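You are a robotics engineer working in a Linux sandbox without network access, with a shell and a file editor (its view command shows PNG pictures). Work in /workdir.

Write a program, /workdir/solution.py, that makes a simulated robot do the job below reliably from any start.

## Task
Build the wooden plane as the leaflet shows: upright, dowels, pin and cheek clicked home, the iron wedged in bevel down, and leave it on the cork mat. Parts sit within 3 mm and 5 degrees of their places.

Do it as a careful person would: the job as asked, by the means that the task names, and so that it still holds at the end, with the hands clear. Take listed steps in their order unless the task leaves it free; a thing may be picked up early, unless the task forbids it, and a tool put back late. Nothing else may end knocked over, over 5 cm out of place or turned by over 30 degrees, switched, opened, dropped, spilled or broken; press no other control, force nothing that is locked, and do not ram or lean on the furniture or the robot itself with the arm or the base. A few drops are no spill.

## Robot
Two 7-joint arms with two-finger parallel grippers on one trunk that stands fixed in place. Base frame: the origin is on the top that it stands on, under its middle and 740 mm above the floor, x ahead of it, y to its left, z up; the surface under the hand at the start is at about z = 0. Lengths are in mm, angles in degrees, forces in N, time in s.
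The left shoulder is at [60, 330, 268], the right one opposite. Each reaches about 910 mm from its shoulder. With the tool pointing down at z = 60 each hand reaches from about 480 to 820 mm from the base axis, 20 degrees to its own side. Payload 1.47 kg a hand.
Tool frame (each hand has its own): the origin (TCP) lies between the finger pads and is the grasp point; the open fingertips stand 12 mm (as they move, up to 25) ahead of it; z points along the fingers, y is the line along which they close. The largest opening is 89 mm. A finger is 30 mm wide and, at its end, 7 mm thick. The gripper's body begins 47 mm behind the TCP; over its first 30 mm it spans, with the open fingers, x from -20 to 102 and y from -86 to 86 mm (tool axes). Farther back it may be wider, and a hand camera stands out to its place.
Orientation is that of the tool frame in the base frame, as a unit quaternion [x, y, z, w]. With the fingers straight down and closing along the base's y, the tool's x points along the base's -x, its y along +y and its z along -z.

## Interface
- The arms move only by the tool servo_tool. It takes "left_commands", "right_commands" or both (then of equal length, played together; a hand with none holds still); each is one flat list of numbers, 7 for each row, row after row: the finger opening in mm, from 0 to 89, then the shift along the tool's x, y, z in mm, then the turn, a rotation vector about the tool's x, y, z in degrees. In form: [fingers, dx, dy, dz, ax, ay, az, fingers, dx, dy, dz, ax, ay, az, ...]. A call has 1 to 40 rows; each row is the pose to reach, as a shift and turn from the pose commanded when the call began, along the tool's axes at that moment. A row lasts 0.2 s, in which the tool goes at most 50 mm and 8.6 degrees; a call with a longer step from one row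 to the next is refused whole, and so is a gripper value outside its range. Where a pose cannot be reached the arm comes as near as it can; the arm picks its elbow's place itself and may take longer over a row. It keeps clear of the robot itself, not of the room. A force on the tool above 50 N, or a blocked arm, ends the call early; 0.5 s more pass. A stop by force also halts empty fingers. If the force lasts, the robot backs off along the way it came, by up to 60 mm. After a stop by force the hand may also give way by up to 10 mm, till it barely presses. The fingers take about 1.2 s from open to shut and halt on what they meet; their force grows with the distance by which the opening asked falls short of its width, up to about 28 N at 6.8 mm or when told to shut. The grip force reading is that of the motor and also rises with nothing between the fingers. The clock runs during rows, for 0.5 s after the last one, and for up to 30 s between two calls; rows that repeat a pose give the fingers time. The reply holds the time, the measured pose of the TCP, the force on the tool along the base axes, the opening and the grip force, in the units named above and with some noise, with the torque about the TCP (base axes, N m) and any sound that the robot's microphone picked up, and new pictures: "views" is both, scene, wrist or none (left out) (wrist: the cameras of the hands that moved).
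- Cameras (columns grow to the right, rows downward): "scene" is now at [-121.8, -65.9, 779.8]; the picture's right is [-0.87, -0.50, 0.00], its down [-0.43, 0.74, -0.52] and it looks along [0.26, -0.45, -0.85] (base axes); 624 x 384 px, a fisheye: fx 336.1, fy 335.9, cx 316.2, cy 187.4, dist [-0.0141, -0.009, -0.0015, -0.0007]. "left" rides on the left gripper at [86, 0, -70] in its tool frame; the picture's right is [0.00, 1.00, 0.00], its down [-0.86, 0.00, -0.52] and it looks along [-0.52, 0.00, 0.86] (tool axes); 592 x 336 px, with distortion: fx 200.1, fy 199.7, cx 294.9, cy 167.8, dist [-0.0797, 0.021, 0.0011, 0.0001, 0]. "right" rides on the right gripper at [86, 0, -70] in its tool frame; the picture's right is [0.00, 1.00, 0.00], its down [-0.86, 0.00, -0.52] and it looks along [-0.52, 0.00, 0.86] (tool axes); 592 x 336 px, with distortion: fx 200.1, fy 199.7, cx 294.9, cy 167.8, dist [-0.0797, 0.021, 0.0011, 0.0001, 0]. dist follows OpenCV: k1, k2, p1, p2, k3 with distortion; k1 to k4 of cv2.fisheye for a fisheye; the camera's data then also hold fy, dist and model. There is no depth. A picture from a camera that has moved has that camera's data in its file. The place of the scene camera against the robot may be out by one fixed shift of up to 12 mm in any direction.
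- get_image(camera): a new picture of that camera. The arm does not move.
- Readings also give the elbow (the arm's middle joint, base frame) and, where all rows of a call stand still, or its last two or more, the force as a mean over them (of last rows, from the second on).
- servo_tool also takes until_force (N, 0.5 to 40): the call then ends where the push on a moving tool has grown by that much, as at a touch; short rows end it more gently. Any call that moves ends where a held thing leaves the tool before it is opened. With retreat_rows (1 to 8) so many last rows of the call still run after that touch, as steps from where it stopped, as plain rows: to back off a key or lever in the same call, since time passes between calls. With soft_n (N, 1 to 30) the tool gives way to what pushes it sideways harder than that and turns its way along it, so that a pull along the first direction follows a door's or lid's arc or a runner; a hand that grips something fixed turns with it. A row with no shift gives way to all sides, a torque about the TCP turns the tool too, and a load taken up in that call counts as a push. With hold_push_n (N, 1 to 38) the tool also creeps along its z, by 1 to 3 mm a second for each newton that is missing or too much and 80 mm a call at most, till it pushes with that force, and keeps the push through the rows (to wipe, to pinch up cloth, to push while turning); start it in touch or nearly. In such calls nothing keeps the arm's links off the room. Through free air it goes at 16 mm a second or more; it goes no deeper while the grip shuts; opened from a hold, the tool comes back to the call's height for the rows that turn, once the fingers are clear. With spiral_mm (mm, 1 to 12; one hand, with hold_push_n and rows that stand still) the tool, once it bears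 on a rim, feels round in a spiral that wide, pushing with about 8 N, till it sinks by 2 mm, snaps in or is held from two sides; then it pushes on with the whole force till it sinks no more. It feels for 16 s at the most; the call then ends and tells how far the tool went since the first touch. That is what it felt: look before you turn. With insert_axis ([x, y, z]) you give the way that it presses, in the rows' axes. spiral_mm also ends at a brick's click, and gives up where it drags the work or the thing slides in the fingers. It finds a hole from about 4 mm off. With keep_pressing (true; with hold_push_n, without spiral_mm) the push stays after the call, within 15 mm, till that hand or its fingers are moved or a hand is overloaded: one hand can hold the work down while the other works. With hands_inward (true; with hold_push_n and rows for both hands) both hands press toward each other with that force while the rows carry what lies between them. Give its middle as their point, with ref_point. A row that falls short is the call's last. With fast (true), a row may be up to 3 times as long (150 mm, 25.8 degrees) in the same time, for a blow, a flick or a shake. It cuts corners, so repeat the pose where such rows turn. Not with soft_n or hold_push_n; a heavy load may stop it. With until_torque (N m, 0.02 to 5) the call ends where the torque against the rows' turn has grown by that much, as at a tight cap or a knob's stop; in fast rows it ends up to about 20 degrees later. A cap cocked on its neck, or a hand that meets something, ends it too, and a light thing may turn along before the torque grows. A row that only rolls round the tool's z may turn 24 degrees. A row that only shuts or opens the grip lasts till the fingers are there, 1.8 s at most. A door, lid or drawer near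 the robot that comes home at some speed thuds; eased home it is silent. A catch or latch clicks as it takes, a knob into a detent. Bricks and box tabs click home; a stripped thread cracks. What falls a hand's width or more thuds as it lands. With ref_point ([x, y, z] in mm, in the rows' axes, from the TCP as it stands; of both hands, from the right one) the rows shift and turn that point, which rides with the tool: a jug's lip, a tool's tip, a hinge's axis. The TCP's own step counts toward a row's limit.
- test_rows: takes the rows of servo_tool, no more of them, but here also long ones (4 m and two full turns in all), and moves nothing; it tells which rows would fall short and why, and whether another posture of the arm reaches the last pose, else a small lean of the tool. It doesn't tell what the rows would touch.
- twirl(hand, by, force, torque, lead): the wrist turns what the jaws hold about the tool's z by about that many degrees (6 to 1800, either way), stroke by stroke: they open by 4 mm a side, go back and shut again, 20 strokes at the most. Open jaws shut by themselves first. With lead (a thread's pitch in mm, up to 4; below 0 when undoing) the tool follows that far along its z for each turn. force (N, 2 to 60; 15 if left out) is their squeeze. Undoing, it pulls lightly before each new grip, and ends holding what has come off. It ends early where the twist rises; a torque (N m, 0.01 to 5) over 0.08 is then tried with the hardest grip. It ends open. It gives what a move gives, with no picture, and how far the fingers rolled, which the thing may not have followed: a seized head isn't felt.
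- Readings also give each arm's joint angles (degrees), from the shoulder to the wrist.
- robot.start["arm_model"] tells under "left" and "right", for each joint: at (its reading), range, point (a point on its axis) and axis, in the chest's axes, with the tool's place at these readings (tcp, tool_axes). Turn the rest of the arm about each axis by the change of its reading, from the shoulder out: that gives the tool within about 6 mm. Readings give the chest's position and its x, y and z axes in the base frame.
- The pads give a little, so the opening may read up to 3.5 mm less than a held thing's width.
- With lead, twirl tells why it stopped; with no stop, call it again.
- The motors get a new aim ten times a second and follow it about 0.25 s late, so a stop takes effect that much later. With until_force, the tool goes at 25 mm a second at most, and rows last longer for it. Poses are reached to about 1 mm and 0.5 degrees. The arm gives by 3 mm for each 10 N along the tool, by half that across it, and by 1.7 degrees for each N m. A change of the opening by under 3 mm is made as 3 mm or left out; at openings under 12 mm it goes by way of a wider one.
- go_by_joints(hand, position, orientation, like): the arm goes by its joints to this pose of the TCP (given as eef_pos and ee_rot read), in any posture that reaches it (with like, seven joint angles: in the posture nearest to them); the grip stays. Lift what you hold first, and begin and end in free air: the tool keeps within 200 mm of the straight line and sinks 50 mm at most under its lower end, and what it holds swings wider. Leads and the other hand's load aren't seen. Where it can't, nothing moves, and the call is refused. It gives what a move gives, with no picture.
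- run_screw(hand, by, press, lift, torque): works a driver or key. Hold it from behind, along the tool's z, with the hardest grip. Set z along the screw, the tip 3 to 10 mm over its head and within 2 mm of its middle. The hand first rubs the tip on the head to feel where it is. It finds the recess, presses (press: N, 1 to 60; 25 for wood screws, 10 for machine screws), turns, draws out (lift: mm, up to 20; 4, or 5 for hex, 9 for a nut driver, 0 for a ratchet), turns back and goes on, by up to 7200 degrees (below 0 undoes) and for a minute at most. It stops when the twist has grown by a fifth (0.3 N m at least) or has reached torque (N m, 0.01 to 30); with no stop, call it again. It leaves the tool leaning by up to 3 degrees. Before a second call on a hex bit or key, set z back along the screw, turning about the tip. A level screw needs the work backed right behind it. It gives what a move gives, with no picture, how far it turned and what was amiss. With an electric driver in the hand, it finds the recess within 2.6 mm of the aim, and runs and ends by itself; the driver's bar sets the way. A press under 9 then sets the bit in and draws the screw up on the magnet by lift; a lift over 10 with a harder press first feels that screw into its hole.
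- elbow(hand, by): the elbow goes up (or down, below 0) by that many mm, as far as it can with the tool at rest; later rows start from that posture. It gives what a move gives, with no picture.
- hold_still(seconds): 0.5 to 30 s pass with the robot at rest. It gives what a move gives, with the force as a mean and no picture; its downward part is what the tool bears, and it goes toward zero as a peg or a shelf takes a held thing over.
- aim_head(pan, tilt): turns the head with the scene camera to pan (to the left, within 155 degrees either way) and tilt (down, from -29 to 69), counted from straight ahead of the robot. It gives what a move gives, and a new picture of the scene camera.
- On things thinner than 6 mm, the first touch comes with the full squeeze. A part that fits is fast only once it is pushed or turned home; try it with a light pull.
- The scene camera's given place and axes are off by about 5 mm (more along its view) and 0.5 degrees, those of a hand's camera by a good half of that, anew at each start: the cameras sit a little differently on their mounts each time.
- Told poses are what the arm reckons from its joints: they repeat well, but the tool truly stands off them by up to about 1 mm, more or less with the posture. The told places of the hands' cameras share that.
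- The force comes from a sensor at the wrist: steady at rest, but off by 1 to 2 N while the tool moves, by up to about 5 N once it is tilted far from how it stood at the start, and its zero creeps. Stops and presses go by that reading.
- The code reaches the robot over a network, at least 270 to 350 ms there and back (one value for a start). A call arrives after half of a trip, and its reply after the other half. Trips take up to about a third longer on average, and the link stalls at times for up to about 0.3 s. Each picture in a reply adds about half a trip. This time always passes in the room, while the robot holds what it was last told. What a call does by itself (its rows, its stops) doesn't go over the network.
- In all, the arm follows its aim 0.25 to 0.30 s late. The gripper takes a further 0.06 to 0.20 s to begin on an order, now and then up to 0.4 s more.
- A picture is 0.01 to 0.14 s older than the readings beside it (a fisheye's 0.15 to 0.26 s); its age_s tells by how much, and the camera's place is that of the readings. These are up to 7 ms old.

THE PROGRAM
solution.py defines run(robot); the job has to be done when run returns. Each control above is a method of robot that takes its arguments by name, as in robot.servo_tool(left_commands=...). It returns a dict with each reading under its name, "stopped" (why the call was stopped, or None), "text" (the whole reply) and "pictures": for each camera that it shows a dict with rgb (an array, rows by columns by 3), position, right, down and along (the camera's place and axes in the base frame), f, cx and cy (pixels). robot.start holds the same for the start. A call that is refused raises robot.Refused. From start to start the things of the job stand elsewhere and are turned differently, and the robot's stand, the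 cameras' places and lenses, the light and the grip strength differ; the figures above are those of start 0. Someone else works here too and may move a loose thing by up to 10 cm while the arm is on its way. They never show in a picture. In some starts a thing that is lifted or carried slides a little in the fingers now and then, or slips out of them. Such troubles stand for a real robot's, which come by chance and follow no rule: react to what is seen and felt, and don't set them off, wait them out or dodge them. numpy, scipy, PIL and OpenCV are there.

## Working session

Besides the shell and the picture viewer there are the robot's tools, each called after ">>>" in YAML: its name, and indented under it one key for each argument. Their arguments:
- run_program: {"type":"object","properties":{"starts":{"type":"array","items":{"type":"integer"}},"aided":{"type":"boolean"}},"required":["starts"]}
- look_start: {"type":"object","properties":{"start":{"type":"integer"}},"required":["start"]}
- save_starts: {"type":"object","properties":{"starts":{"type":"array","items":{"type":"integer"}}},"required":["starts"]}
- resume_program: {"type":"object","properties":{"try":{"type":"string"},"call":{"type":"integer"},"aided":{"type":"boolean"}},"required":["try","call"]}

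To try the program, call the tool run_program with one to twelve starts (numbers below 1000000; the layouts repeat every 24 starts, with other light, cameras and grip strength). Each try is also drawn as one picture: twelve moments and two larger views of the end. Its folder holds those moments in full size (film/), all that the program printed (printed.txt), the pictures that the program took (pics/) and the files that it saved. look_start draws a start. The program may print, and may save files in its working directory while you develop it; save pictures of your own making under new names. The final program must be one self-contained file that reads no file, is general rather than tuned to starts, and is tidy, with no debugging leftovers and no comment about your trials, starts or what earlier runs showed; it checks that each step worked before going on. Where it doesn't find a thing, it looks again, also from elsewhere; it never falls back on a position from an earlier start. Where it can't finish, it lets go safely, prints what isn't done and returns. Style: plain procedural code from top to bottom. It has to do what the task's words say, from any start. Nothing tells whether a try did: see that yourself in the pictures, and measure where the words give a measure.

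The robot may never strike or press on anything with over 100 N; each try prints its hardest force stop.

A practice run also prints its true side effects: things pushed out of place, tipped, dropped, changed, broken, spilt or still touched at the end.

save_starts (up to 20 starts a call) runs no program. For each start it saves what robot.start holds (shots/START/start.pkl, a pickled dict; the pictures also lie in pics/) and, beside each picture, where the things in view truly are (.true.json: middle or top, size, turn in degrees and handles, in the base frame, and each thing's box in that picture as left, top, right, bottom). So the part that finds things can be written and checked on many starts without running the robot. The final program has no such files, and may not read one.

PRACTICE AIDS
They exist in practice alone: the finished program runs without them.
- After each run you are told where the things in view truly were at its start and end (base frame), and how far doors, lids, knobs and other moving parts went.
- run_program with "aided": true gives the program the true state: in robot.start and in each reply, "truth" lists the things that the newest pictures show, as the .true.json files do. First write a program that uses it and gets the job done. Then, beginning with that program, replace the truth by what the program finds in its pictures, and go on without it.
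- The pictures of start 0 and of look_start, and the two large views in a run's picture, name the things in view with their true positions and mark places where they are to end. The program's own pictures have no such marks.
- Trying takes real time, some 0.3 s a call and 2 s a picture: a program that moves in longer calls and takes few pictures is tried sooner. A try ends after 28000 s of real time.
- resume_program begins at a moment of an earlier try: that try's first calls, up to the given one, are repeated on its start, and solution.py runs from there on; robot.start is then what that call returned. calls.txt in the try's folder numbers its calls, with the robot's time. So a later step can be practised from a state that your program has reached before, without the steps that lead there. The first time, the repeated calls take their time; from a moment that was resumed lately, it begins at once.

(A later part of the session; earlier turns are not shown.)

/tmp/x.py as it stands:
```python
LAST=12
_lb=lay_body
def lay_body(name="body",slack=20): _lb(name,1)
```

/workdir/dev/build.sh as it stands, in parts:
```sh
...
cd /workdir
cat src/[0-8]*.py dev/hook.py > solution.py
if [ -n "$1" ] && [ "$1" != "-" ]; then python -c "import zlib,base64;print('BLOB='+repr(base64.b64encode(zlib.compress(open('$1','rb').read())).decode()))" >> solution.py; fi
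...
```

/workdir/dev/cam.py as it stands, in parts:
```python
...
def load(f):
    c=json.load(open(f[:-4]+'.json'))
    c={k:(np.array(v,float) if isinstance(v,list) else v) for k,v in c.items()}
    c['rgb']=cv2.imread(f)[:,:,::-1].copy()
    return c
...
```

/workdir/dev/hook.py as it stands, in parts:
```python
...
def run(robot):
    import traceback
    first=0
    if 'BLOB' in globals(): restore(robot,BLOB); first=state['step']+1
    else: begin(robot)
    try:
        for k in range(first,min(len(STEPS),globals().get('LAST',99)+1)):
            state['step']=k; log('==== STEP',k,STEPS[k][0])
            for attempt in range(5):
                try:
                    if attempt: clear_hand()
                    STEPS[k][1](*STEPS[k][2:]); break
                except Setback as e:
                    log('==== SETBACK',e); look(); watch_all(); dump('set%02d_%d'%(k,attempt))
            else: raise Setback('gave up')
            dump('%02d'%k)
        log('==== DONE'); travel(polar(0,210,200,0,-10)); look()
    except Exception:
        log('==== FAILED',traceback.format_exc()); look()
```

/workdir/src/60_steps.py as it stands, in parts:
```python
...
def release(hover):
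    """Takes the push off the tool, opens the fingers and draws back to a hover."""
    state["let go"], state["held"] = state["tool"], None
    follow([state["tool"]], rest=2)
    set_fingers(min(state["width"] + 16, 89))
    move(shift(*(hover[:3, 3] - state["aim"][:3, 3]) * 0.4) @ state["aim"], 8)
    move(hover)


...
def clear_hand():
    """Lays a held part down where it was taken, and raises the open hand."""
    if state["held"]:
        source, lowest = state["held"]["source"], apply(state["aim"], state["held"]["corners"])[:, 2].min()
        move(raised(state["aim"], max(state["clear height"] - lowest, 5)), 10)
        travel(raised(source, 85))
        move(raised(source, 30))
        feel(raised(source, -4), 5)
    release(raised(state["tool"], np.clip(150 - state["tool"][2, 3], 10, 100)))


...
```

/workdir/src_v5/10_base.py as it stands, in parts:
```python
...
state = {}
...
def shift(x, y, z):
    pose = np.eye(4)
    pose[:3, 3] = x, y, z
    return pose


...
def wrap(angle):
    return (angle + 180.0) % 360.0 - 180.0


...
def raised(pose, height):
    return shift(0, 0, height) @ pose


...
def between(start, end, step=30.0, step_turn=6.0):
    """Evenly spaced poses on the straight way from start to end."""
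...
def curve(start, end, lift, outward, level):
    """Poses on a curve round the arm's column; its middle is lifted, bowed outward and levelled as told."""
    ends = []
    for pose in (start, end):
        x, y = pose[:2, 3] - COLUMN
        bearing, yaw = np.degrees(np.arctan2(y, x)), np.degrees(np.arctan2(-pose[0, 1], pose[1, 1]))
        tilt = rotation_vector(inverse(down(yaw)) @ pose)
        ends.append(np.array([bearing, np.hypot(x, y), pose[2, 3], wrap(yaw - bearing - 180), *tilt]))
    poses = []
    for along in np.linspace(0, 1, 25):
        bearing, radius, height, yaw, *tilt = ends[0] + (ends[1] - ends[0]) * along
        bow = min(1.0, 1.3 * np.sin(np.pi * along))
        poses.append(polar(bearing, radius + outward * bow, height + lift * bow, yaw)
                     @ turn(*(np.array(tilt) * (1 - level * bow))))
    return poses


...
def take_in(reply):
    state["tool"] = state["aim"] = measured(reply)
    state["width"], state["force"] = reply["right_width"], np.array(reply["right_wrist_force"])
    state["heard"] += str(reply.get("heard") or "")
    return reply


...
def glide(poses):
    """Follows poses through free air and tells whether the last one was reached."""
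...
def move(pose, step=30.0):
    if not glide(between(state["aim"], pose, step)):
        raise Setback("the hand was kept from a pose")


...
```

```bash
cd /workdir/runs; awk '/==== STEP 9/,/==== STEP 10/' 046_start47/log.txt | grep -v "costs\|spot" | cut -c1-330 | head -90
```

```text
==== STEP 9 put on the walnut cheek
241 test right hand would fall short: row 1 (row 1: joint 2, 4 at its end (1 is at the shoulder); short by 150.0 mm and 3.0 degrees; another posture of the arm reaches the last pose)
243 travel<hover_over<search  t520 [86.6, -591.1, 128.6] F [0.0, 0.0, 0.2] w 88.3 q -23 -98 -63 171 -76 92 51  
244 travel<hover_over<search  t521 [87.6, -592.2, 125.2] F [-0.1, -0.3, 0.5] w 88.3 q -23 -97 -64 171 -77 92 51  
   look 40 search<locate
   found walnut [  62.66 -605.88    0.  ] -82.09 ERR [0.42 0.7 ] -0.1
247 test right hand would fall short: row 1 (row 1: joint 2, 4 at its end (1 is at the shoulder); short by 248.0 mm and 4.0 degrees; another posture of the arm reaches the last pose)
248 travel<hover_over<search  t528 [264.7, -315.4, 179.1] F [-0.3, -0.3, -0.2] w 88.3 q 43 -56 -21 164 -30 80 130  
   look 41 search<locate
   hole misses None
   found body [ 238.04 -332.12    4.  ] -89.79 ERR [-0.96 -0.02] 0.2
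251 test right hand would fall short: row 1 (row 1: joint 2, 4 at its end (1 is at the shoulder); short by 212.0 mm and 5.0 degrees; another posture of the arm reaches the last pose)
253 travel<hover_over<search  t536 [86.2, -587.0, 125.5] F [-0.1, -0.2, 0.3] w 88.3 q -27 -95 -62 172 -74 88 47  
   look 42 search<locate
   found walnut [  62.81 -605.83    0.  ] -82.11 ERR [0.56 0.73] -0.1
256 move<grasp<fit_wood  t539 [86.1, -587.4, 80.6] F [-0.3, 0.1, 0.3] w 67.6 q -31 -93 -77 175 -88 84 46  
257 feel<grasp<fit_wood {'until_force': 8} t544 [86.6, -587.5, 25.0] F [-0.7, 0.0, 0.8] w 67.6 q -31 -87 -96 175 -106 76 47  
258 set_fingers<grasp<fit_wood  t546 [86.8, -587.4, 25.7] F [0.0, -0.3, 0.8] w 52.0 q -31 -87 -95 176 -106 76 47  
259 move<fit_wood  t548 [86.6, -587.8, 104.9] F [-0.1, -0.1, -0.2] w 52.0 q -28 -94 -69 173 -80 86 47  
260 travel<fit_wood  t555 [264.2, -318.0, 105.8] F [-0.1, -0.3, -0.2] w 52.0 q 46 -51 -33 172 -42 67 136  
   look 43 fit_wood<run
   WATCH plane dowel [255.0, -306.0, 35.0] rel [ -9.2  12.  -70.8] yaw 90 tilt 0 z [7.0, 62.0] | brass cross pin [274.0, -339.0, 35.0] rel [  9.8 -21.  -70.8] yaw -90 tilt 0 z [7.0, 62.0] | walnut plane cheek [265.0, -333.0, 82.0] rel [  0.8 -15.  -23.8] yaw -90 tilt 4 z [70.0, 93.0]
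263 feel<feed<fit_wood {'until_force': 5} t558 [265.1, -318.3, 92.9] F [-0.4, 0.2, 1.8] w 52.0 q 46 -48 -35 173 -44 64 138  
264 move<feed<fit_wood  t559 [265.1, -318.2, 92.9] F [-0.1, 0.4, 1.1] w 52.0 q 46 -48 -35 173 -44 64 138  
265 feel<feed<fit_wood {'until_force': 5} t562 [264.9, -317.5, 88.0] F [-0.1, 0.4, 0.8] w 52.0 q 46 -47 -35 173 -45 62 138 TOUCH 
   feed [0. 0. 0.] depth -0.3
266 move<feed<fit_wood  t564 [266.0, -318.2, 92.7] F [-0.2, 0.0, -0.4] w 52.0 q 46 -48 -35 173 -44 64 137  
267 feel<feed<fit_wood {'until_force': 5} t566 [266.5, -318.2, 89.3] F [-0.4, 0.1, 1.1] w 52.0 q 46 -46 -35 173 -45 62 138 TOUCH 
   feed [1.4 0.  0. ] depth -1.6
268 move<feed<fit_wood  t567 [265.7, -316.5, 92.3] F [0.1, -0.4, -0.8] w 52.0 q 46 -47 -34 173 -44 63 138  
269 feel<feed<fit_wood {'until_force': 5} t569 [266.0, -316.7, 89.5] F [-0.5, -0.2, 0.7] w 52.0 q 46 -46 -35 173 -44 62 138 TOUCH 
   feed [0.7  1.21 0.  ] depth -1.8
270 move<feed<fit_wood  t571 [264.8, -317.1, 92.2] F [-0.1, -0.2, -0.8] w 52.0 q 46 -47 -34 173 -44 63 138  
271 move<feed<fit_wood  t572 [262.8, -315.2, 92.8] F [-0.4, -0.3, -0.6] w 52.0 q 46 -48 -33 173 -43 64 138  
272 feel<feed<fit_wood {'until_force': 5} t574 [263.4, -315.0, 89.3] F [-0.7, 0.3, 0.7] w 52.0 q 46 -47 -34 173 -44 63 138 TOUCH 
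   feed [-0.7   1.21  0.  ] depth -1.6
273 move<feed<fit_wood  t576 [261.3, -316.5, 92.1] F [-0.3, -0.1, -0.4] w 52.0 q 45 -48 -33 174 -43 64 138  
274 feel<feed<fit_wood {'until_force': 5} t578 [262.5, -316.4, 89.5] F [-0.5, 0.4, 0.3] w 52.0 q 45 -47 -34 174 -44 63 138 TOUCH 
   feed [-1.4  0.   0. ] depth -1.8
275 move<feed<fit_wood  t580 [262.9, -317.9, 92.2] F [-0.5, 0.3, -0.6] w 52.0 q 45 -48 -33 173 -43 64 137  
276 feel<feed<fit_wood {'until_force': 5} t582 [262.9, -317.7, 87.4] F [-0.1, 0.0, -0.7] w 52.0 q 45 -46 -34 174 -44 62 138 TOUCH 
   feed [-0.7  -1.21  0.  ] depth 0.3
277 move<feed<fit_wood  t584 [264.0, -317.7, 92.9] F [-0.1, 0.6, -0.2] w 52.0 q 45 -47 -33 173 -43 63 137  
278 feel<feed<fit_wood {'until_force': 5} t586 [263.3, -317.8, 87.1] F [-0.8, 0.4, -0.5] w 52.0 q 45 -46 -34 174 -44 62 137 TOUCH 
   feed [ 0.7  -1.21  0.  ] depth 0.6
279 move<feed<fit_wood  t588 [266.3, -316.8, 93.6] F [-0.7, 0.2, -0.2] w 52.0 q 45 -47 -33 173 -43 63 137  
280 feel<feed<fit_wood {'until_force': 5} t590 [266.5, -316.8, 89.3] F [-0.4, 0.3, 0.2] w 52.0 q 45 -45 -33 173 -43 61 137 TOUCH 
   feed [2.7 0.  0. ] depth -1.6
281 move<feed<fit_wood  t592 [265.5, -315.0, 92.5] F [-0.1, 0.3, -0.5] w 52.0 q 45 -46 -33 173 -43 62 137  
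282 feel<feed<fit_wood {'until_force': 5} t594 [265.6, -315.0, 89.5] F [-0.3, -0.2, 0.5] w 52.0 q 45 -45 -33 173 -43 61 137 TOUCH 
   feed [2.34 1.35 0.  ] depth -1.8
283 move<feed<fit_wood  t595 [264.9, -314.5, 92.2] F [0.0, 0.4, -0.9] w 52.0 q 45 -46 -32 173 -42 62 137  
284 feel<feed<fit_wood {'until_force': 5} t598 [265.2, -314.7, 89.2] F [-0.7, -0.1, 0.2] w 52.0 q 45 -45 -33 173 -43 61 137 TOUCH 
   feed [1.35 2.34 0.  ] depth -1.5
285 move<feed<fit_wood  t599 [263.4, -314.0, 93.0] F [-0.4, -0.4, -0.3] w 52.0 q 45 -47 -32 173 -42 63 137  
286 feel<feed<fit_wood {'until_force': 5} t601 [263.7, -313.8, 89.3] F [-0.1, -0.6, 0.4] w 52.0 q 45 -46 -32 173 -42 61 137 TOUCH 
   feed [0.  2.7 0. ] depth -1.6
287 move<feed<fit_wood  t602 [262.1, -314.3, 92.3] F [-0.9, -0.1, -0.2] w 52.0 q 44 -47 -31 173 -42 63 137  
288 feel<feed<fit_wood {'until_force': 5} t605 [262.4, -314.1, 89.3] F [-0.3, -0.1, 0.5] w 52.0 q 44 -46 -32 174 -42 62 137 TOUCH 
   feed [-1.35  2.34  0.  ] depth -1.6
289 move<feed<fit_wood  t606 [260.9, -314.9, 92.5] F [-0.4, -0.3, 0.2] w 52.0 q 44 -47 -31 174 -42 63 137  
290 feel<feed<fit_wood {'until_force': 5} t608 [261.3, -315.0, 89.4] F [-0.8, 0.1, 1.0] w 52.0 q 44 -46 -31 174 -42 62 137 TOUCH 
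   feed [-2.34  1.35  0.  ] depth -1.7
291 move<feed<fit_wood  t610 [260.6, -316.3, 92.7] F [-0.3, 0.2, -0.5] w 52.0 q 44 -48 -31 174 -42 63 136  
292 feel<feed<fit_wood {'until_force': 5} t612 [261.3, -316.2, 89.5] F [-0.6, 0.1, 0.4] w 52.0 q 43 -47 -31 174 -42 62 137 TOUCH 
   feed [-2.7  0.   0. ] depth -1.8
293 move<feed<fit_wood  t614 [260.4, -317.0, 92.4] F [0.2, 0.3, -0.1] w 52.0 q 43 -48 -31 174 -42 63 136  
294 feel<feed<fit_wood {'until_force': 5} t616 [261.1, -317.0, 89.2] F [-0.6, 0.1, 0.9] w 52.0 q 43 -47 -31 174 -42 62 136 TOUCH 
   feed [-2.34 -1.35  0.  ] depth -1.5
295 move<feed<fit_wood  t617 [261.9, -318.4, 92.9] F [-0.4, -0.5, -0.3] w 52.0 q 43 -47 -31 174 -42 63 136  
296 feel<feed<fit_wood {'until_force': 5} t620 [262.2, -318.2, 83.4] F [-0.3, -0.1, -0.4] w 52.0 q 42 -45 -32 174 -43 60 136  
   feed [-1.35 -2.34  0.  ] depth 4.3
297 feel<fit_wood {'until_force': 30} t626 [264.7, -317.5, 72.8] F [-4.5, 0.6, 21.9] w 52.0 q 42 -41 -33 175 -44 56 137  {'heard': 'snap'}
   seat -5.9
298 release<fit_wood  t627 [264.0, -316.6, 72.9] F [-0.4, -2.1, 0.9] w 52.0 q 42 -41 -32 175 -44 56 138  
299 set_fingers<release<fit_wood  t629 [264.0, -316.5, 72.9] F [-0.1, -0.3, 0.0] w 68.4 q 42 -41 -32 175 -44 56 138  
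300 move<release<fit_wood  t631 [263.2, -317.4, 115.4] F [-0.3, -0.3, 0.0] w 68.4 q 43 -51 -28 172 -38 68 134  
301 move<release<fit_wood  t633 [262.0, -318.8, 178.9] F [-0.4, -0.1, 0.0] w 68.4 q 45 -58 -23 164 -32 82 131  
   look 44 fit_wood<run
   CHECK walnut 1.00 0.93
   WATCH 
== dump 09 after call 302
==== STEP 10 click the walnut cheek home
```

```bash
cd /workdir/runs; for s in 37 39; do awk '/==== STEP 4/,/==== STEP 7/' 046_start$s/log.txt | grep  "STEP\|feed\|miss\|WATCH\|found body\|probe" | cut -c1-330 | head -70; done
```

```text
==== STEP 4 click in the third dowel
   hole misses [-0.22  0.28]
   hole misses [-0.22  0.06 -0.14  0.19 -0.55  0.28]
   found body [ 236.37 -332.44    4.  ] -89.28 ERR [ 0.36 -0.11] 0.7
   probe -0.1
   end miss [-0.   0.2  0. ]
   WATCH cherry plane cheek [262.0, -332.0, 9.0] rel [  0.1 -26.9 -64.6] yaw -90 tilt 0 z [4.0, 13.0] | plane dowel [262.0, -305.0, 46.0] rel [  0.1   0.1 -27.6] yaw -89 tilt 0 z [18.0, 73.0]
113 feel<feed<fit_rod {'until_force': 5} t225 [252.2, -305.4, 72.5] F [-0.4, -0.1, 0.3] w 7.9 q 53 -48 -41 175 -50 63 -34  
114 move<feed<fit_rod  t226 [252.3, -305.4, 72.5] F [-0.4, -0.1, 0.3] w 7.9 q 53 -48 -41 175 -50 63 -34  
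115 feel<feed<fit_rod {'until_force': 5} t229 [251.8, -305.8, 66.2] F [-0.6, -0.1, 0.4] w 7.9 q 53 -46 -42 175 -51 61 -34 TOUCH 
   feed [0. 0. 0.] depth 2.0
116 feel<feed<fit_rod {'until_force': 10} t231 [252.1, -305.7, 64.2] F [-0.6, -0.3, 0.4] w 7.9 q 53 -46 -43 176 -51 60 -34  
   feed [0. 0. 0.] depth 4.0
==== STEP 5 click in the fourth dowel
   hole misses [-0.26  0.5 ]
   hole misses [-0.28  0.22 -0.43  0.4 ]
   found body [ 237.34 -330.25    4.  ] -89.74 ERR [ 0.34 -0.13] 0.3
   probe 0.0
   end miss [ 0.  -0.2 -0. ]
   WATCH plane dowel [271.0, -257.0, 45.0] rel [  0.6   0.1 -28.3] yaw -90 tilt 0 z [18.0, 73.0] | plane dowel [253.0, -304.0, 35.0] rel [-17.4 -46.9 -38.3] yaw -90 tilt 0 z [7.0, 62.0]
139 feel<feed<fit_rod {'until_force': 5} t273 [260.8, -256.8, 73.3] F [-0.6, 0.1, 0.5] w 7.9 q 64 -36 -39 170 -42 57 -28  
140 move<feed<fit_rod  t274 [260.8, -256.8, 73.3] F [-0.6, 0.0, 0.5] w 7.9 q 64 -36 -39 170 -42 57 -28  
141 feel<feed<fit_rod {'until_force': 5} t277 [261.0, -256.4, 68.4] F [-0.7, -0.1, 0.9] w 7.9 q 64 -35 -39 170 -42 55 -27 TOUCH 
   feed [0. 0. 0.] depth 0.1
142 move<feed<fit_rod  t278 [262.0, -256.2, 73.7] F [-0.8, 0.1, 0.4] w 7.9 q 64 -36 -39 170 -42 57 -28  
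143 feel<feed<fit_rod {'until_force': 5} t281 [262.1, -256.2, 68.4] F [-0.7, 0.2, 1.1] w 7.9 q 64 -34 -39 170 -42 55 -28 TOUCH 
   feed [1.4 0.  0. ] depth 0.1
144 move<feed<fit_rod  t282 [261.6, -255.1, 72.6] F [-0.7, 0.2, 0.3] w 7.9 q 64 -35 -38 170 -42 56 -28  
145 feel<feed<fit_rod {'until_force': 5} t285 [261.6, -255.1, 68.4] F [-0.7, 0.0, 1.0] w 7.9 q 64 -34 -39 170 -42 55 -28 TOUCH 
   feed [0.7  1.21 0.  ] depth 0.1
146 move<feed<fit_rod  t286 [259.9, -256.0, 72.9] F [-0.5, 0.1, 0.3] w 7.9 q 64 -36 -38 170 -42 56 -28  
147 feel<feed<fit_rod {'until_force': 5} t288 [260.3, -255.1, 68.4] F [-0.7, 0.0, 1.5] w 7.9 q 64 -34 -39 170 -42 55 -27 TOUCH 
   feed [-0.7   1.21  0.  ] depth 0.1
148 move<feed<fit_rod  t290 [259.8, -256.8, 73.1] F [-0.6, 0.0, 0.3] w 7.9 q 64 -36 -38 170 -42 56 -28  
149 feel<feed<fit_rod {'until_force': 5} t292 [259.6, -256.6, 68.3] F [-0.7, 0.1, 0.9] w 7.9 q 64 -35 -38 170 -42 55 -28 TOUCH 
   feed [-1.4  0.   0. ] depth 0.2
150 move<feed<fit_rod  t294 [260.0, -257.8, 74.0] F [-0.6, 0.3, 0.1] w 7.9 q 63 -36 -38 170 -42 57 -28  
151 feel<feed<fit_rod {'until_force': 5} t297 [260.6, -257.9, 64.1] F [-0.6, 0.2, 0.2] w 7.9 q 63 -33 -39 170 -43 54 -28  
   feed [-0.7  -1.21  0.  ] depth 4.4
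==== STEP 6 click in the pin
   hole misses [-0.48  2.36 -0.32  2.65 -0.31  2.86]
   hole misses [-0.38 -0.15]
   found body [ 237.59 -327.85    4.  ] -89.93 ERR [-0.41 -0.82] 0.1
   probe -0.1
   end miss [-0. -0. -0.]
   WATCH cherry plane cheek [264.0, -328.0, 9.0] rel [-18.    4.9 -64.1] yaw -90 tilt 0 z [4.0, 13.0] | plane dowel [254.0, -302.0, 35.0] rel [-28.   30.9 -38.1] yaw -90 tilt 0 z [7.0, 62.0] | plane dowel [252.0, -382.0, 35.0] rel [-30.  -49.1 -38.1] yaw -90 tilt 0 z [7.0, 62.0] | brass cross pin [282.0, -333.0, 45.0] rel [  0. 
174 feel<feed<fit_rod {'until_force': 5} t338 [272.5, -332.4, 72.8] F [-0.7, 0.1, -0.4] w 10.1 q 50 -46 -46 173 -54 62 -39  
175 move<feed<fit_rod  t340 [272.5, -332.4, 72.8] F [-0.7, 0.2, -0.3] w 10.1 q 50 -46 -46 173 -54 62 -39  
176 feel<feed<fit_rod {'until_force': 5} t342 [272.6, -332.1, 68.1] F [-1.0, -0.1, -0.1] w 10.1 q 50 -44 -47 173 -55 60 -39 TOUCH 
   feed [0. 0. 0.] depth 0.1
177 move<feed<fit_rod  t343 [274.0, -333.0, 73.0] F [-0.9, 0.1, -0.5] w 10.1 q 50 -45 -46 173 -54 61 -39  
178 feel<feed<fit_rod {'until_force': 5} t346 [274.3, -332.9, 68.6] F [-1.2, 0.0, 0.8] w 10.1 q 50 -44 -47 173 -55 60 -39 TOUCH 
   feed [1.4 0.  0. ] depth -0.4
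179 move<feed<fit_rod  t348 [273.6, -331.4, 72.8] F [-0.9, 0.1, -0.3] w 10.1 q 50 -45 -46 173 -54 61 -39  
180 feel<feed<fit_rod {'until_force': 5} t350 [273.5, -331.4, 68.4] F [-0.9, 0.2, 0.3] w 10.1 q 50 -44 -46 173 -54 60 -39 TOUCH 
   feed [0.7  1.21 0.  ] depth -0.2
181 move<feed<fit_rod  t352 [272.3, -331.8, 72.4] F [-0.9, -0.1, -0.5] w 10.1 q 49 -45 -45 173 -54 61 -39  
182 feel<feed<fit_rod {'until_force': 5} t354 [272.0, -331.1, 68.2] F [-0.9, -0.2, 0.6] w 10.1 q 50 -44 -46 173 -54 60 -39 TOUCH 
   feed [-0.7   1.21  0.  ] depth 0.0
183 move<feed<fit_rod  t355 [271.1, -332.6, 73.4] F [-0.7, 0.0, -0.5] w 10.1 q 49 -46 -45 173 -54 62 -39  
184 feel<feed<fit_rod {'until_force': 5} t358 [271.0, -332.4, 68.1] F [-1.3, 0.0, 0.9] w 10.1 q 49 -44 -46 173 -54 60 -39 TOUCH 
   feed [-1.4  0.   0. ] depth 0.1
185 move<feed<fit_rod  t359 [271.6, -333.6, 72.8] F [-0.8, 0.1, -0.4] w 10.1 q 49 -46 -45 173 -54 61 -40  
186 feel<feed<fit_rod {'until_force': 5} t363 [272.0, -333.4, 63.5] F [-0.9, 0.1, -0.3] w 10.1 q 49 -43 -47 173 -55 58 -39  
   feed [-0.7  -1.21  0.  ] depth 4.7
==== STEP 7 fit the heel block
==== STEP 4 click in the third dowel
   hole misses [-0.1   0.18]
   hole misses [-0.19 -0.11 -0.29  0.21 -0.29 -0.06]
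   found body [ 235.3  -331.75    4.  ] -89.80 ERR [0.3  0.34] 0.2
   probe 0.3
   end miss [0.  1.2 0. ]
   WATCH cherry plane cheek [261.0, -332.0, 9.0] rel [  0.2 -28.  -64.7] yaw -90 tilt 0 z [4.0, 13.0] | plane dowel [261.0, -304.0, 45.0] rel [  0.2   0.  -28.7] yaw -90 tilt 0 z [18.0, 73.0]
112 feel<feed<fit_rod {'until_force': 5} t222 [251.5, -305.1, 73.4] F [-0.3, -1.2, -0.9] w 8.0 q 52 -47 -39 175 -48 62 -34  
113 move<feed<fit_rod  t223 [251.5, -305.1, 73.4] F [-0.4, -0.9, -1.0] w 8.0 q 52 -47 -39 175 -48 62 -34  
114 feel<feed<fit_rod {'until_force': 5} t226 [251.1, -305.0, 67.3] F [-0.7, -1.2, 0.0] w 8.0 q 52 -45 -40 176 -49 60 -34 TOUCH 
   feed [0. 0. 0.] depth 1.4
115 feel<feed<fit_rod {'until_force': 10} t228 [251.2, -305.0, 67.1] F [-0.5, -1.1, -0.2] w 8.0 q 52 -45 -40 176 -49 60 -34 TOUCH 
   feed [0. 0. 0.] depth 1.6
116 move<feed<fit_rod  t229 [252.3, -304.7, 73.9] F [-0.5, -1.3, -1.0] w 8.0 q 52 -47 -39 175 -48 62 -34  
117 feel<feed<fit_rod {'until_force': 5} t232 [252.5, -304.6, 68.7] F [-0.7, -0.8, -0.5] w 8.0 q 52 -45 -40 175 -49 60 -34 TOUCH 
   feed [1.4 0.  0. ] depth 0.0
118 move<feed<fit_rod  t233 [251.7, -303.8, 73.4] F [-0.4, -0.8, -1.0] w 8.0 q 52 -47 -39 175 -48 62 -34  
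119 feel<feed<fit_rod {'until_force': 5} t236 [252.1, -303.6, 68.5] F [-0.2, -1.0, -0.6] w 8.0 q 52 -45 -40 175 -48 60 -34 TOUCH 
   feed [0.7  1.21 0.  ] depth 0.2
120 move<feed<fit_rod  t237 [250.6, -304.2, 73.6] F [-0.6, -1.0, -0.7] w 8.0 q 52 -47 -39 175 -48 62 -34  
121 feel<feed<fit_rod {'until_force': 5} t240 [251.1, -304.0, 67.9] F [-0.3, -1.3, -1.0] w 8.0 q 52 -45 -39 176 -49 60 -34 TOUCH 
   feed [-0.7   1.21  0.  ] depth 0.8
122 move<feed<fit_rod  t241 [249.6, -304.8, 73.7] F [-0.5, -1.0, -1.1] w 8.0 q 51 -47 -38 176 -47 62 -35  
123 feel<feed<fit_rod {'until_force': 5} t244 [250.6, -304.7, 67.0] F [-0.5, -0.7, -1.3] w 8.0 q 52 -45 -39 176 -49 60 -34 TOUCH 
   feed [-1.4  0.   0. ] depth 1.7
124 feel<feed<fit_rod {'until_force': 10} t246 [250.0, -305.2, 64.9] F [-0.4, -1.1, -1.0] w 8.0 q 51 -45 -40 176 -49 59 -34  
   feed [-1.4  0.   0. ] depth 3.8
==== STEP 5 click in the fourth dowel
   hole misses [-0.38  1.11]
   hole misses [-0.11  1.85 -0.38  1.67]
   found body [ 235.58 -330.01    4.  ] -89.55 ERR [0.58 0.19] 0.5
   probe -0.1
   end miss [-0.  -0.2 -0. ]
   WATCH plane dowel [269.0, -257.0, 45.0] rel [ -0.1  -1.8 -26.6] yaw -90 tilt 0 z [17.0, 72.0] | plane dowel [251.0, -304.0, 35.0] rel [-18.1 -48.8 -36.6] yaw -90 tilt 0 z [7.0, 62.0]
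147 feel<feed<fit_rod {'until_force': 5} t288 [259.4, -255.2, 71.5] F [-0.3, -0.9, -1.3] w 8.0 q 62 -34 -36 170 -40 55 -28  
148 move<feed<fit_rod  t290 [259.4, -255.2, 71.5] F [-0.5, -0.9, -1.2] w 8.0 q 62 -34 -36 170 -40 55 -28  
149 feel<feed<fit_rod {'until_force': 5} t292 [259.7, -255.4, 65.7] F [-0.6, -0.5, -0.6] w 8.0 q 62 -33 -36 170 -41 53 -28 TOUCH 
   feed [0. 0. 0.] depth 1.3
150 feel<feed<fit_rod {'until_force': 10} t295 [259.7, -255.4, 62.6] F [-0.4, -0.8, -0.9] w 8.0 q 62 -32 -37 170 -41 52 -28  
   feed [0. 0. 0.] depth 4.4
==== STEP 6 click in the pin
   hole misses [-0.25  2.26 -0.01  2.63 -0.04  2.58]
   hole misses [-0.28 -0.32]
   found body [ 237.17 -326.09    4.  ] -90.14 ERR [0.17 0.84] -0.1
   probe -0.1
   end miss [-0.  -0.4 -0. ]
   WATCH cherry plane cheek [263.0, -327.0, 9.0] rel [-18.8   6.3 -64.6] yaw -90 tilt 0 z [4.0, 13.0] | plane dowel [253.0, -301.0, 35.0] rel [-28.8  32.3 -38.6] yaw -90 tilt 0 z [7.0, 62.0] | plane dowel [251.0, -381.0, 35.0] rel [-30.8 -47.7 -38.6] yaw -91 tilt 0 z [7.0, 62.0] | brass cross pin [282.0, -334.0, 46.0] rel [  0.2
174 feel<feed<fit_rod {'until_force': 5} t337 [271.9, -332.8, 73.2] F [-0.5, -0.7, -1.5] w 9.9 q 48 -46 -45 173 -53 61 -40  
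175 move<feed<fit_rod  t339 [271.9, -332.8, 73.2] F [-0.3, -0.8, -1.6] w 9.9 q 48 -46 -45 173 -53 61 -40  
176 feel<feed<fit_rod {'until_force': 5} t342 [271.9, -332.9, 63.6] F [-0.3, -0.6, -1.4] w 9.9 q 49 -43 -47 173 -55 58 -39  
   feed [0. 0. 0.] depth 4.6
==== STEP 7 fit the heel block
```

```bash
cd /workdir/runs; for f in $(grep -l "DROP" */log.txt); do awk -v f=$f '/==== STEP/{s=$3} /DROP/{print f, "step", s, $0}' $f; done | cut -c1-150; cd ..; python - <<'E'
import json,glob,numpy as np
rows={}
for s in range(24):
    T={}
    for c in ('scene','right','left'):
        try:
            for t in json.load(open(f'/workdir/shots/{s}/pics/000_{c}.true.json'))['things']: T.setdefault(t['name'],[]).append(t)
        except Exception as e: pass
    for n,ts in T.items():
        t=ts[0]
        if 'centre' in t: rows.setdefault(n,[]).append(list(t['centre'])+[t['yaw']]+list(t.get('size',[0,0,0])))
np.set_printoptions(suppress=True,linewidth=200)
for n,r in rows.items():
    r=np.array(r); print(n,len(r),r.min(0)[:4],r.max(0)[:4],r[0,4:])
E
```

```text
029_start5/log.txt step 8    DROPPED [  4.06 -82.88  61.19]
029_start9/log.txt step 7    DROPPED [ 147.43 -162.71   79.89]
032_start16/log.txt step 7    DROPPED [ 153.14 -133.69   79.66]
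032_start22/log.txt step 7    DROPPED [ 134.91 -162.92   70.14]
039_start100/log.txt step 2    INJECTED DROP [ 340.7 -176.4  140.8]
039_start100/log.txt step 5    INJECTED DROP [ 261.9 -243.4  137.1]
039_start103/log.txt step 2    INJECTED DROP [ 281.9 -398.   137.5]
039_start103/log.txt step 4    INJECTED DROP [ 268.3 -280.5  138.3]
039_start107/log.txt step 2    INJECTED DROP [ 282.1 -377.8  138. ]
039_start111/log.txt step 2    INJECTED DROP [ 266.7 -404.7   71.6]
039_start111/log.txt step 3    INJECTED DROP [ 259.1 -380.1   83.6]
039_start111/log.txt step 5    INJECTED DROP [ 267.9 -241.7  136.5]
040_start100/log.txt step 2    INJECTED DROP [ 259.5 -403.5   71.6]
040_start100/log.txt step 3    INJECTED DROP [ 242.1 -380.4   73.5]
040_start103/log.txt step 3    INJECTED DROP [ 258.3 -390.1   72.8]
040_start107/log.txt step 3    INJECTED DROP [ 249.4 -385.7   72.7]
040_start111/log.txt step 2    INJECTED DROP [ 298.3 -252.6  138.7]
040_start111/log.txt step 3    INJECTED DROP [ 261.3 -380.1   72.5]
040_start111/log.txt step 5    INJECTED DROP [ 262.3 -255.2  136.6]
040_start111/log.txt step 6    INJECTED DROP [ 288.4 -301.5  137.3]
043_start27/log.txt step 8    DROPPED [  36.6 -133.1  106.6]
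043_start27/log.txt step 8    DROPPED [  36.  -133.2  104.4]
043_start30/log.txt step 13    DROPPED [ 270.4 -531.2   48.4]
043_start32/log.txt step 3    DROPPED [ 248.5 -383.1  136.9]
046_start36/log.txt step 8    DROPPED [   1.6 -149.7  119.8]
046_start36/log.txt step 9    DROPPED [ 253.  -499.   102.7]
046_start43/log.txt step 1    DROPPED [ 217.2 -272.5   41.4]
046_start44/log.txt step 7    DROPPED [ 185.4 -108.3  124. ]
cherry plane cheek 24 [ 168. -341.    9. -104.] [ 224. -320.    9.  -70.] [190.  52.   9.]
heel block 24 [ 142. -131.   20. -115.] [200. -74.  20. -57.] [115.  52.  40.]
toe block 24 [   1. -156.   20. -115.] [108. -80.  20. -64.] [67. 52. 40.]
thick plane iron 23 [ 219. -602.   18. -119.] [ 331. -521.   18.  -66.] [124.  38.   4.]
plane wedge 21 [ 149. -604.   21. -119.] [ 263. -522.   21.  -66.] [90. 38. 19.]
plane dowel 22 [ 220. -144.   36. -105.] [330.  19.  36. -67.] [ 8.  8. 55.]
brass cross pin 22 [ 228. -118.   36. -105.] [316. -48.  36. -67.] [10. 10. 55.]
walnut plane cheek 24 [  -9. -617.    5. -103.] [ 113. -527.    5.  -66.] [190.  52.   9.]
dowel block 24 [ 228. -118.   12. -105.] [316. -48.  12. -67.] [164.  44.  24.]
ribbed rest 23 [ 184. -595.    8. -119.] [ 297. -522.    8.  -66.] [ 90. 140.  16.]
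raised panel 24 [225. 108.   9. -90.] [225. 108.   9. -90.] [ 58. 140.  18.]
wooden plane leaflet 22 [ 418. -451.  133. -106.] [ 508. -197.  133.  -77.] [420. 193. 265.]
```

```bash
cd /workdir/runs; awk '/==== STEP 14/,/==== FAILED/' 046_start40/log.txt | grep -v "spot" | cut -c1-250 | head -36; python - <<'E'
import pickle
m=pickle.load(open('/workdir/shots/0/start.pkl','rb'))['arm_model']['right']; print(m['range'])
E
```

```text
==== STEP 14 drive in the wedge
   costs [0.]
349 travel<hover_over<search  t701 [252.3, -313.6, 136.0] F [1.2, -0.2, -0.1] w 88.8 q -5 -49 47 168 2 66 112  
   look 54 search<locate
   found upright [ 252.56 -335.36    4.  ] -90.01 ERR [-0.94 -2.37] -0.0
   costs [ 7.76  3.98 13.51  4.73]
353 test right hand would fall short: row 1 (row 1: joint 2, 4 at its end (1 is at the shoulder); short by 40.0 mm and 137.0 degrees; another posture of the arm reaches the last pose)
354 travel<hover_over<search  t709 [153.5, -570.2, 122.0] F [0.1, 0.1, 0.2] w 88.8 q -83 -36 17 166 13 49 169  
   look 55 search<locate
   found wedge [ 162.64 -598.74   16.  ] -70.39 ERR [-0.36 -0.74] -0.4
357 move<grasp<fit_blade  t712 [152.7, -570.7, 96.7] F [0.3, -0.1, 0.0] w 54.0 q -88 -32 23 168 18 43 168  
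358 feel<grasp<fit_blade {'until_force': 8} t717 [153.0, -571.3, 41.9] F [-0.2, -0.3, 0.8] w 54.0 q -90 -18 26 171 18 26 169  
359 set_fingers<grasp<fit_blade  t719 [153.1, -571.4, 42.1] F [-0.2, -0.4, 0.9] w 38.1 q -90 -18 26 171 18 26 169  
360 move<fit_blade  t720 [153.6, -572.3, 52.7] F [0.2, 0.4, 0.2] w 38.1 q -89 -21 26 170 18 30 169  
361 move<fit_blade  t723 [153.3, -571.8, 148.3] F [0.1, -0.1, 0.3] w 38.1 q -88 -40 20 163 16 56 168  
362 travel<fit_blade  t727 [259.6, -288.0, 175.3] F [0.1, 0.1, 0.1] w 38.1 q -111 -91 57 156 56 146 175  
363 go_by_joints REFUSED it found no way there; nothing moved
364 take_posture<travel<fit_blade  t729 [259.9, -288.1, 175.2] F [0.2, 0.2, 0.4] w 38.1 q -111 -91 57 156 56 146 175  
==== SETBACK the arm did not get over the body
   look 56 run<<module>
   ALL cherry plane cheek [278.0, -333.0, 30.0] yaw -90 tilt 90 z [4.0, 56.0] | heel block [253.0, -295.0, 30.0] yaw -90 tilt 90 z [4.0, 56.0] | toe block [253.0, -395.0, 30.0] yaw -90 tilt 90 z [4.0, 56.0] | thick plane iron [252.0, -315.0, 45.0] ya
== dump set14_0 after call 365
366 move<clear_hand  t730 [259.7, -288.0, 176.2] F [-0.2, -0.5, 0.6] w 38.1 q -111 -91 57 156 56 146 175  
367 move<clear_hand  t731 [259.8, -288.0, 176.1] F [0.1, -0.2, 0.6] w 38.1 q -111 -91 57 156 56 146 175  
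==== SETBACK the hand was kept from a pose
   look 57 run<<module>
   ALL cherry plane cheek [278.0, -333.0, 30.0] yaw -90 tilt 90 z [4.0, 56.0] | heel block [253.0, -295.0, 30.0] yaw -90 tilt 90 z [4.0, 56.0] | toe block [253.0, -395.0, 30.0] yaw -90 tilt 90 z [4.0, 56.0] | thick plane iron [252.0, -315.0, 45.0] ya
== dump set14_1 after call 368
369 move<clear_hand  t733 [259.8, -288.0, 176.1] F [0.0, -0.3, 0.7] w 38.1 q -111 -91 57 156 56 146 175  
370 move<clear_hand  t734 [259.8, -288.0, 176.1] F [0.1, -0.2, 0.5] w 38.1 q -111 -91 57 156 56 146 175  
==== SETBACK the hand was kept from a pose
   look 58 run<<module>
   ALL cherry plane cheek [278.0, -333.0, 30.0] yaw -90 tilt 90 z [4.0, 56.0] | heel block [253.0, -295.0, 30.0] yaw -90 tilt 90 z [4.0, 56.0] | toe block [253.0, -395.0, 30.0] yaw -90 tilt 90 z [4.0, 56.0] | thick plane iron [252.0, -315.0, 45.0] ya
== dump set14_2 after call 371
372 move<clear_hand  t735 [259.8, -288.0, 176.1] F [-0.1, -0.4, 0.5] w 38.1 q -111 -91 57 156 56 146 175  
373 move<clear_hand  t736 [259.8, -288.0, 176.1] F [0.0, -0.4, 0.6] w 38.1 q -111 -91 57 156 56 146 175  
[[-175.0, 175.0], [-116.0, 118.0], [-175.0, 175.0], [-3.0, 181.0], [-175.0, 175.0], [-95.0, 178.0], [-175.0, 175.0]]
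```

```bash
cd /workdir; python - <<'E'
import re
p='src/10_base.py'; s=open(p).read()
s=s.replace('''        ends.append(np.array([bearing, np.hypot(x, y), pose[2, 3], wrap(yaw - bearing - 180), *tilt]))
    poses = []''','''        ends.append(np.array([bearing, np.hypot(x, y), pose[2, 3], wrap(yaw - bearing - 180), *tilt]))
    ends[0][3] = wrap(ends[0][3] + state["roll"]) - state["roll"]
    poses = []''')
s=s.replace('''    state["width"], state["force"] = reply["right_width"], np.array(reply["right_wrist_force"])
''','''    state["width"], state["force"] = reply["right_width"], np.array(reply["right_wrist_force"])
    state["roll"] = reply["right_joint angles"][6]
''')
open(p,'w').write(s)
p='src/60_steps.py'; s=open(p).read()
s=s.replace('''        move(raised(state["aim"], max(state["clear height"] - lowest, 5)), 10)
''','''        glide(between(state["aim"], raised(state["aim"], max(state["clear height"] - lowest, 5)), 10))
''')
s=s.replace('''    move(shift(*(hover[:3, 3] - state["aim"][:3, 3]) * 0.4) @ state["aim"], 8)
    move(hover)
''','''    clear = shift(*(hover[:3, 3] - state["aim"][:3, 3]) * 0.4) @ state["aim"]
    glide(between(state["aim"], clear, 8) + between(clear, hover))
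''')
open(p,'w').write(s)
p='dev/hook.py'; s=open(p).read()
s=s.replace("for attempt in range(5):","for attempt in range(globals().get('TRIES',8)):")
open(p,'w').write(s)
E
(cat dev/inject.py; echo "DROPS={7:(7,28),8:(7,32),9:(7,32),13:(8,30),14:(8,30)}; CHANCE=0.9; TRIES=3") > /tmp/x.py; dev/build.sh - /tmp/x.py
```

```text
(no output)
```

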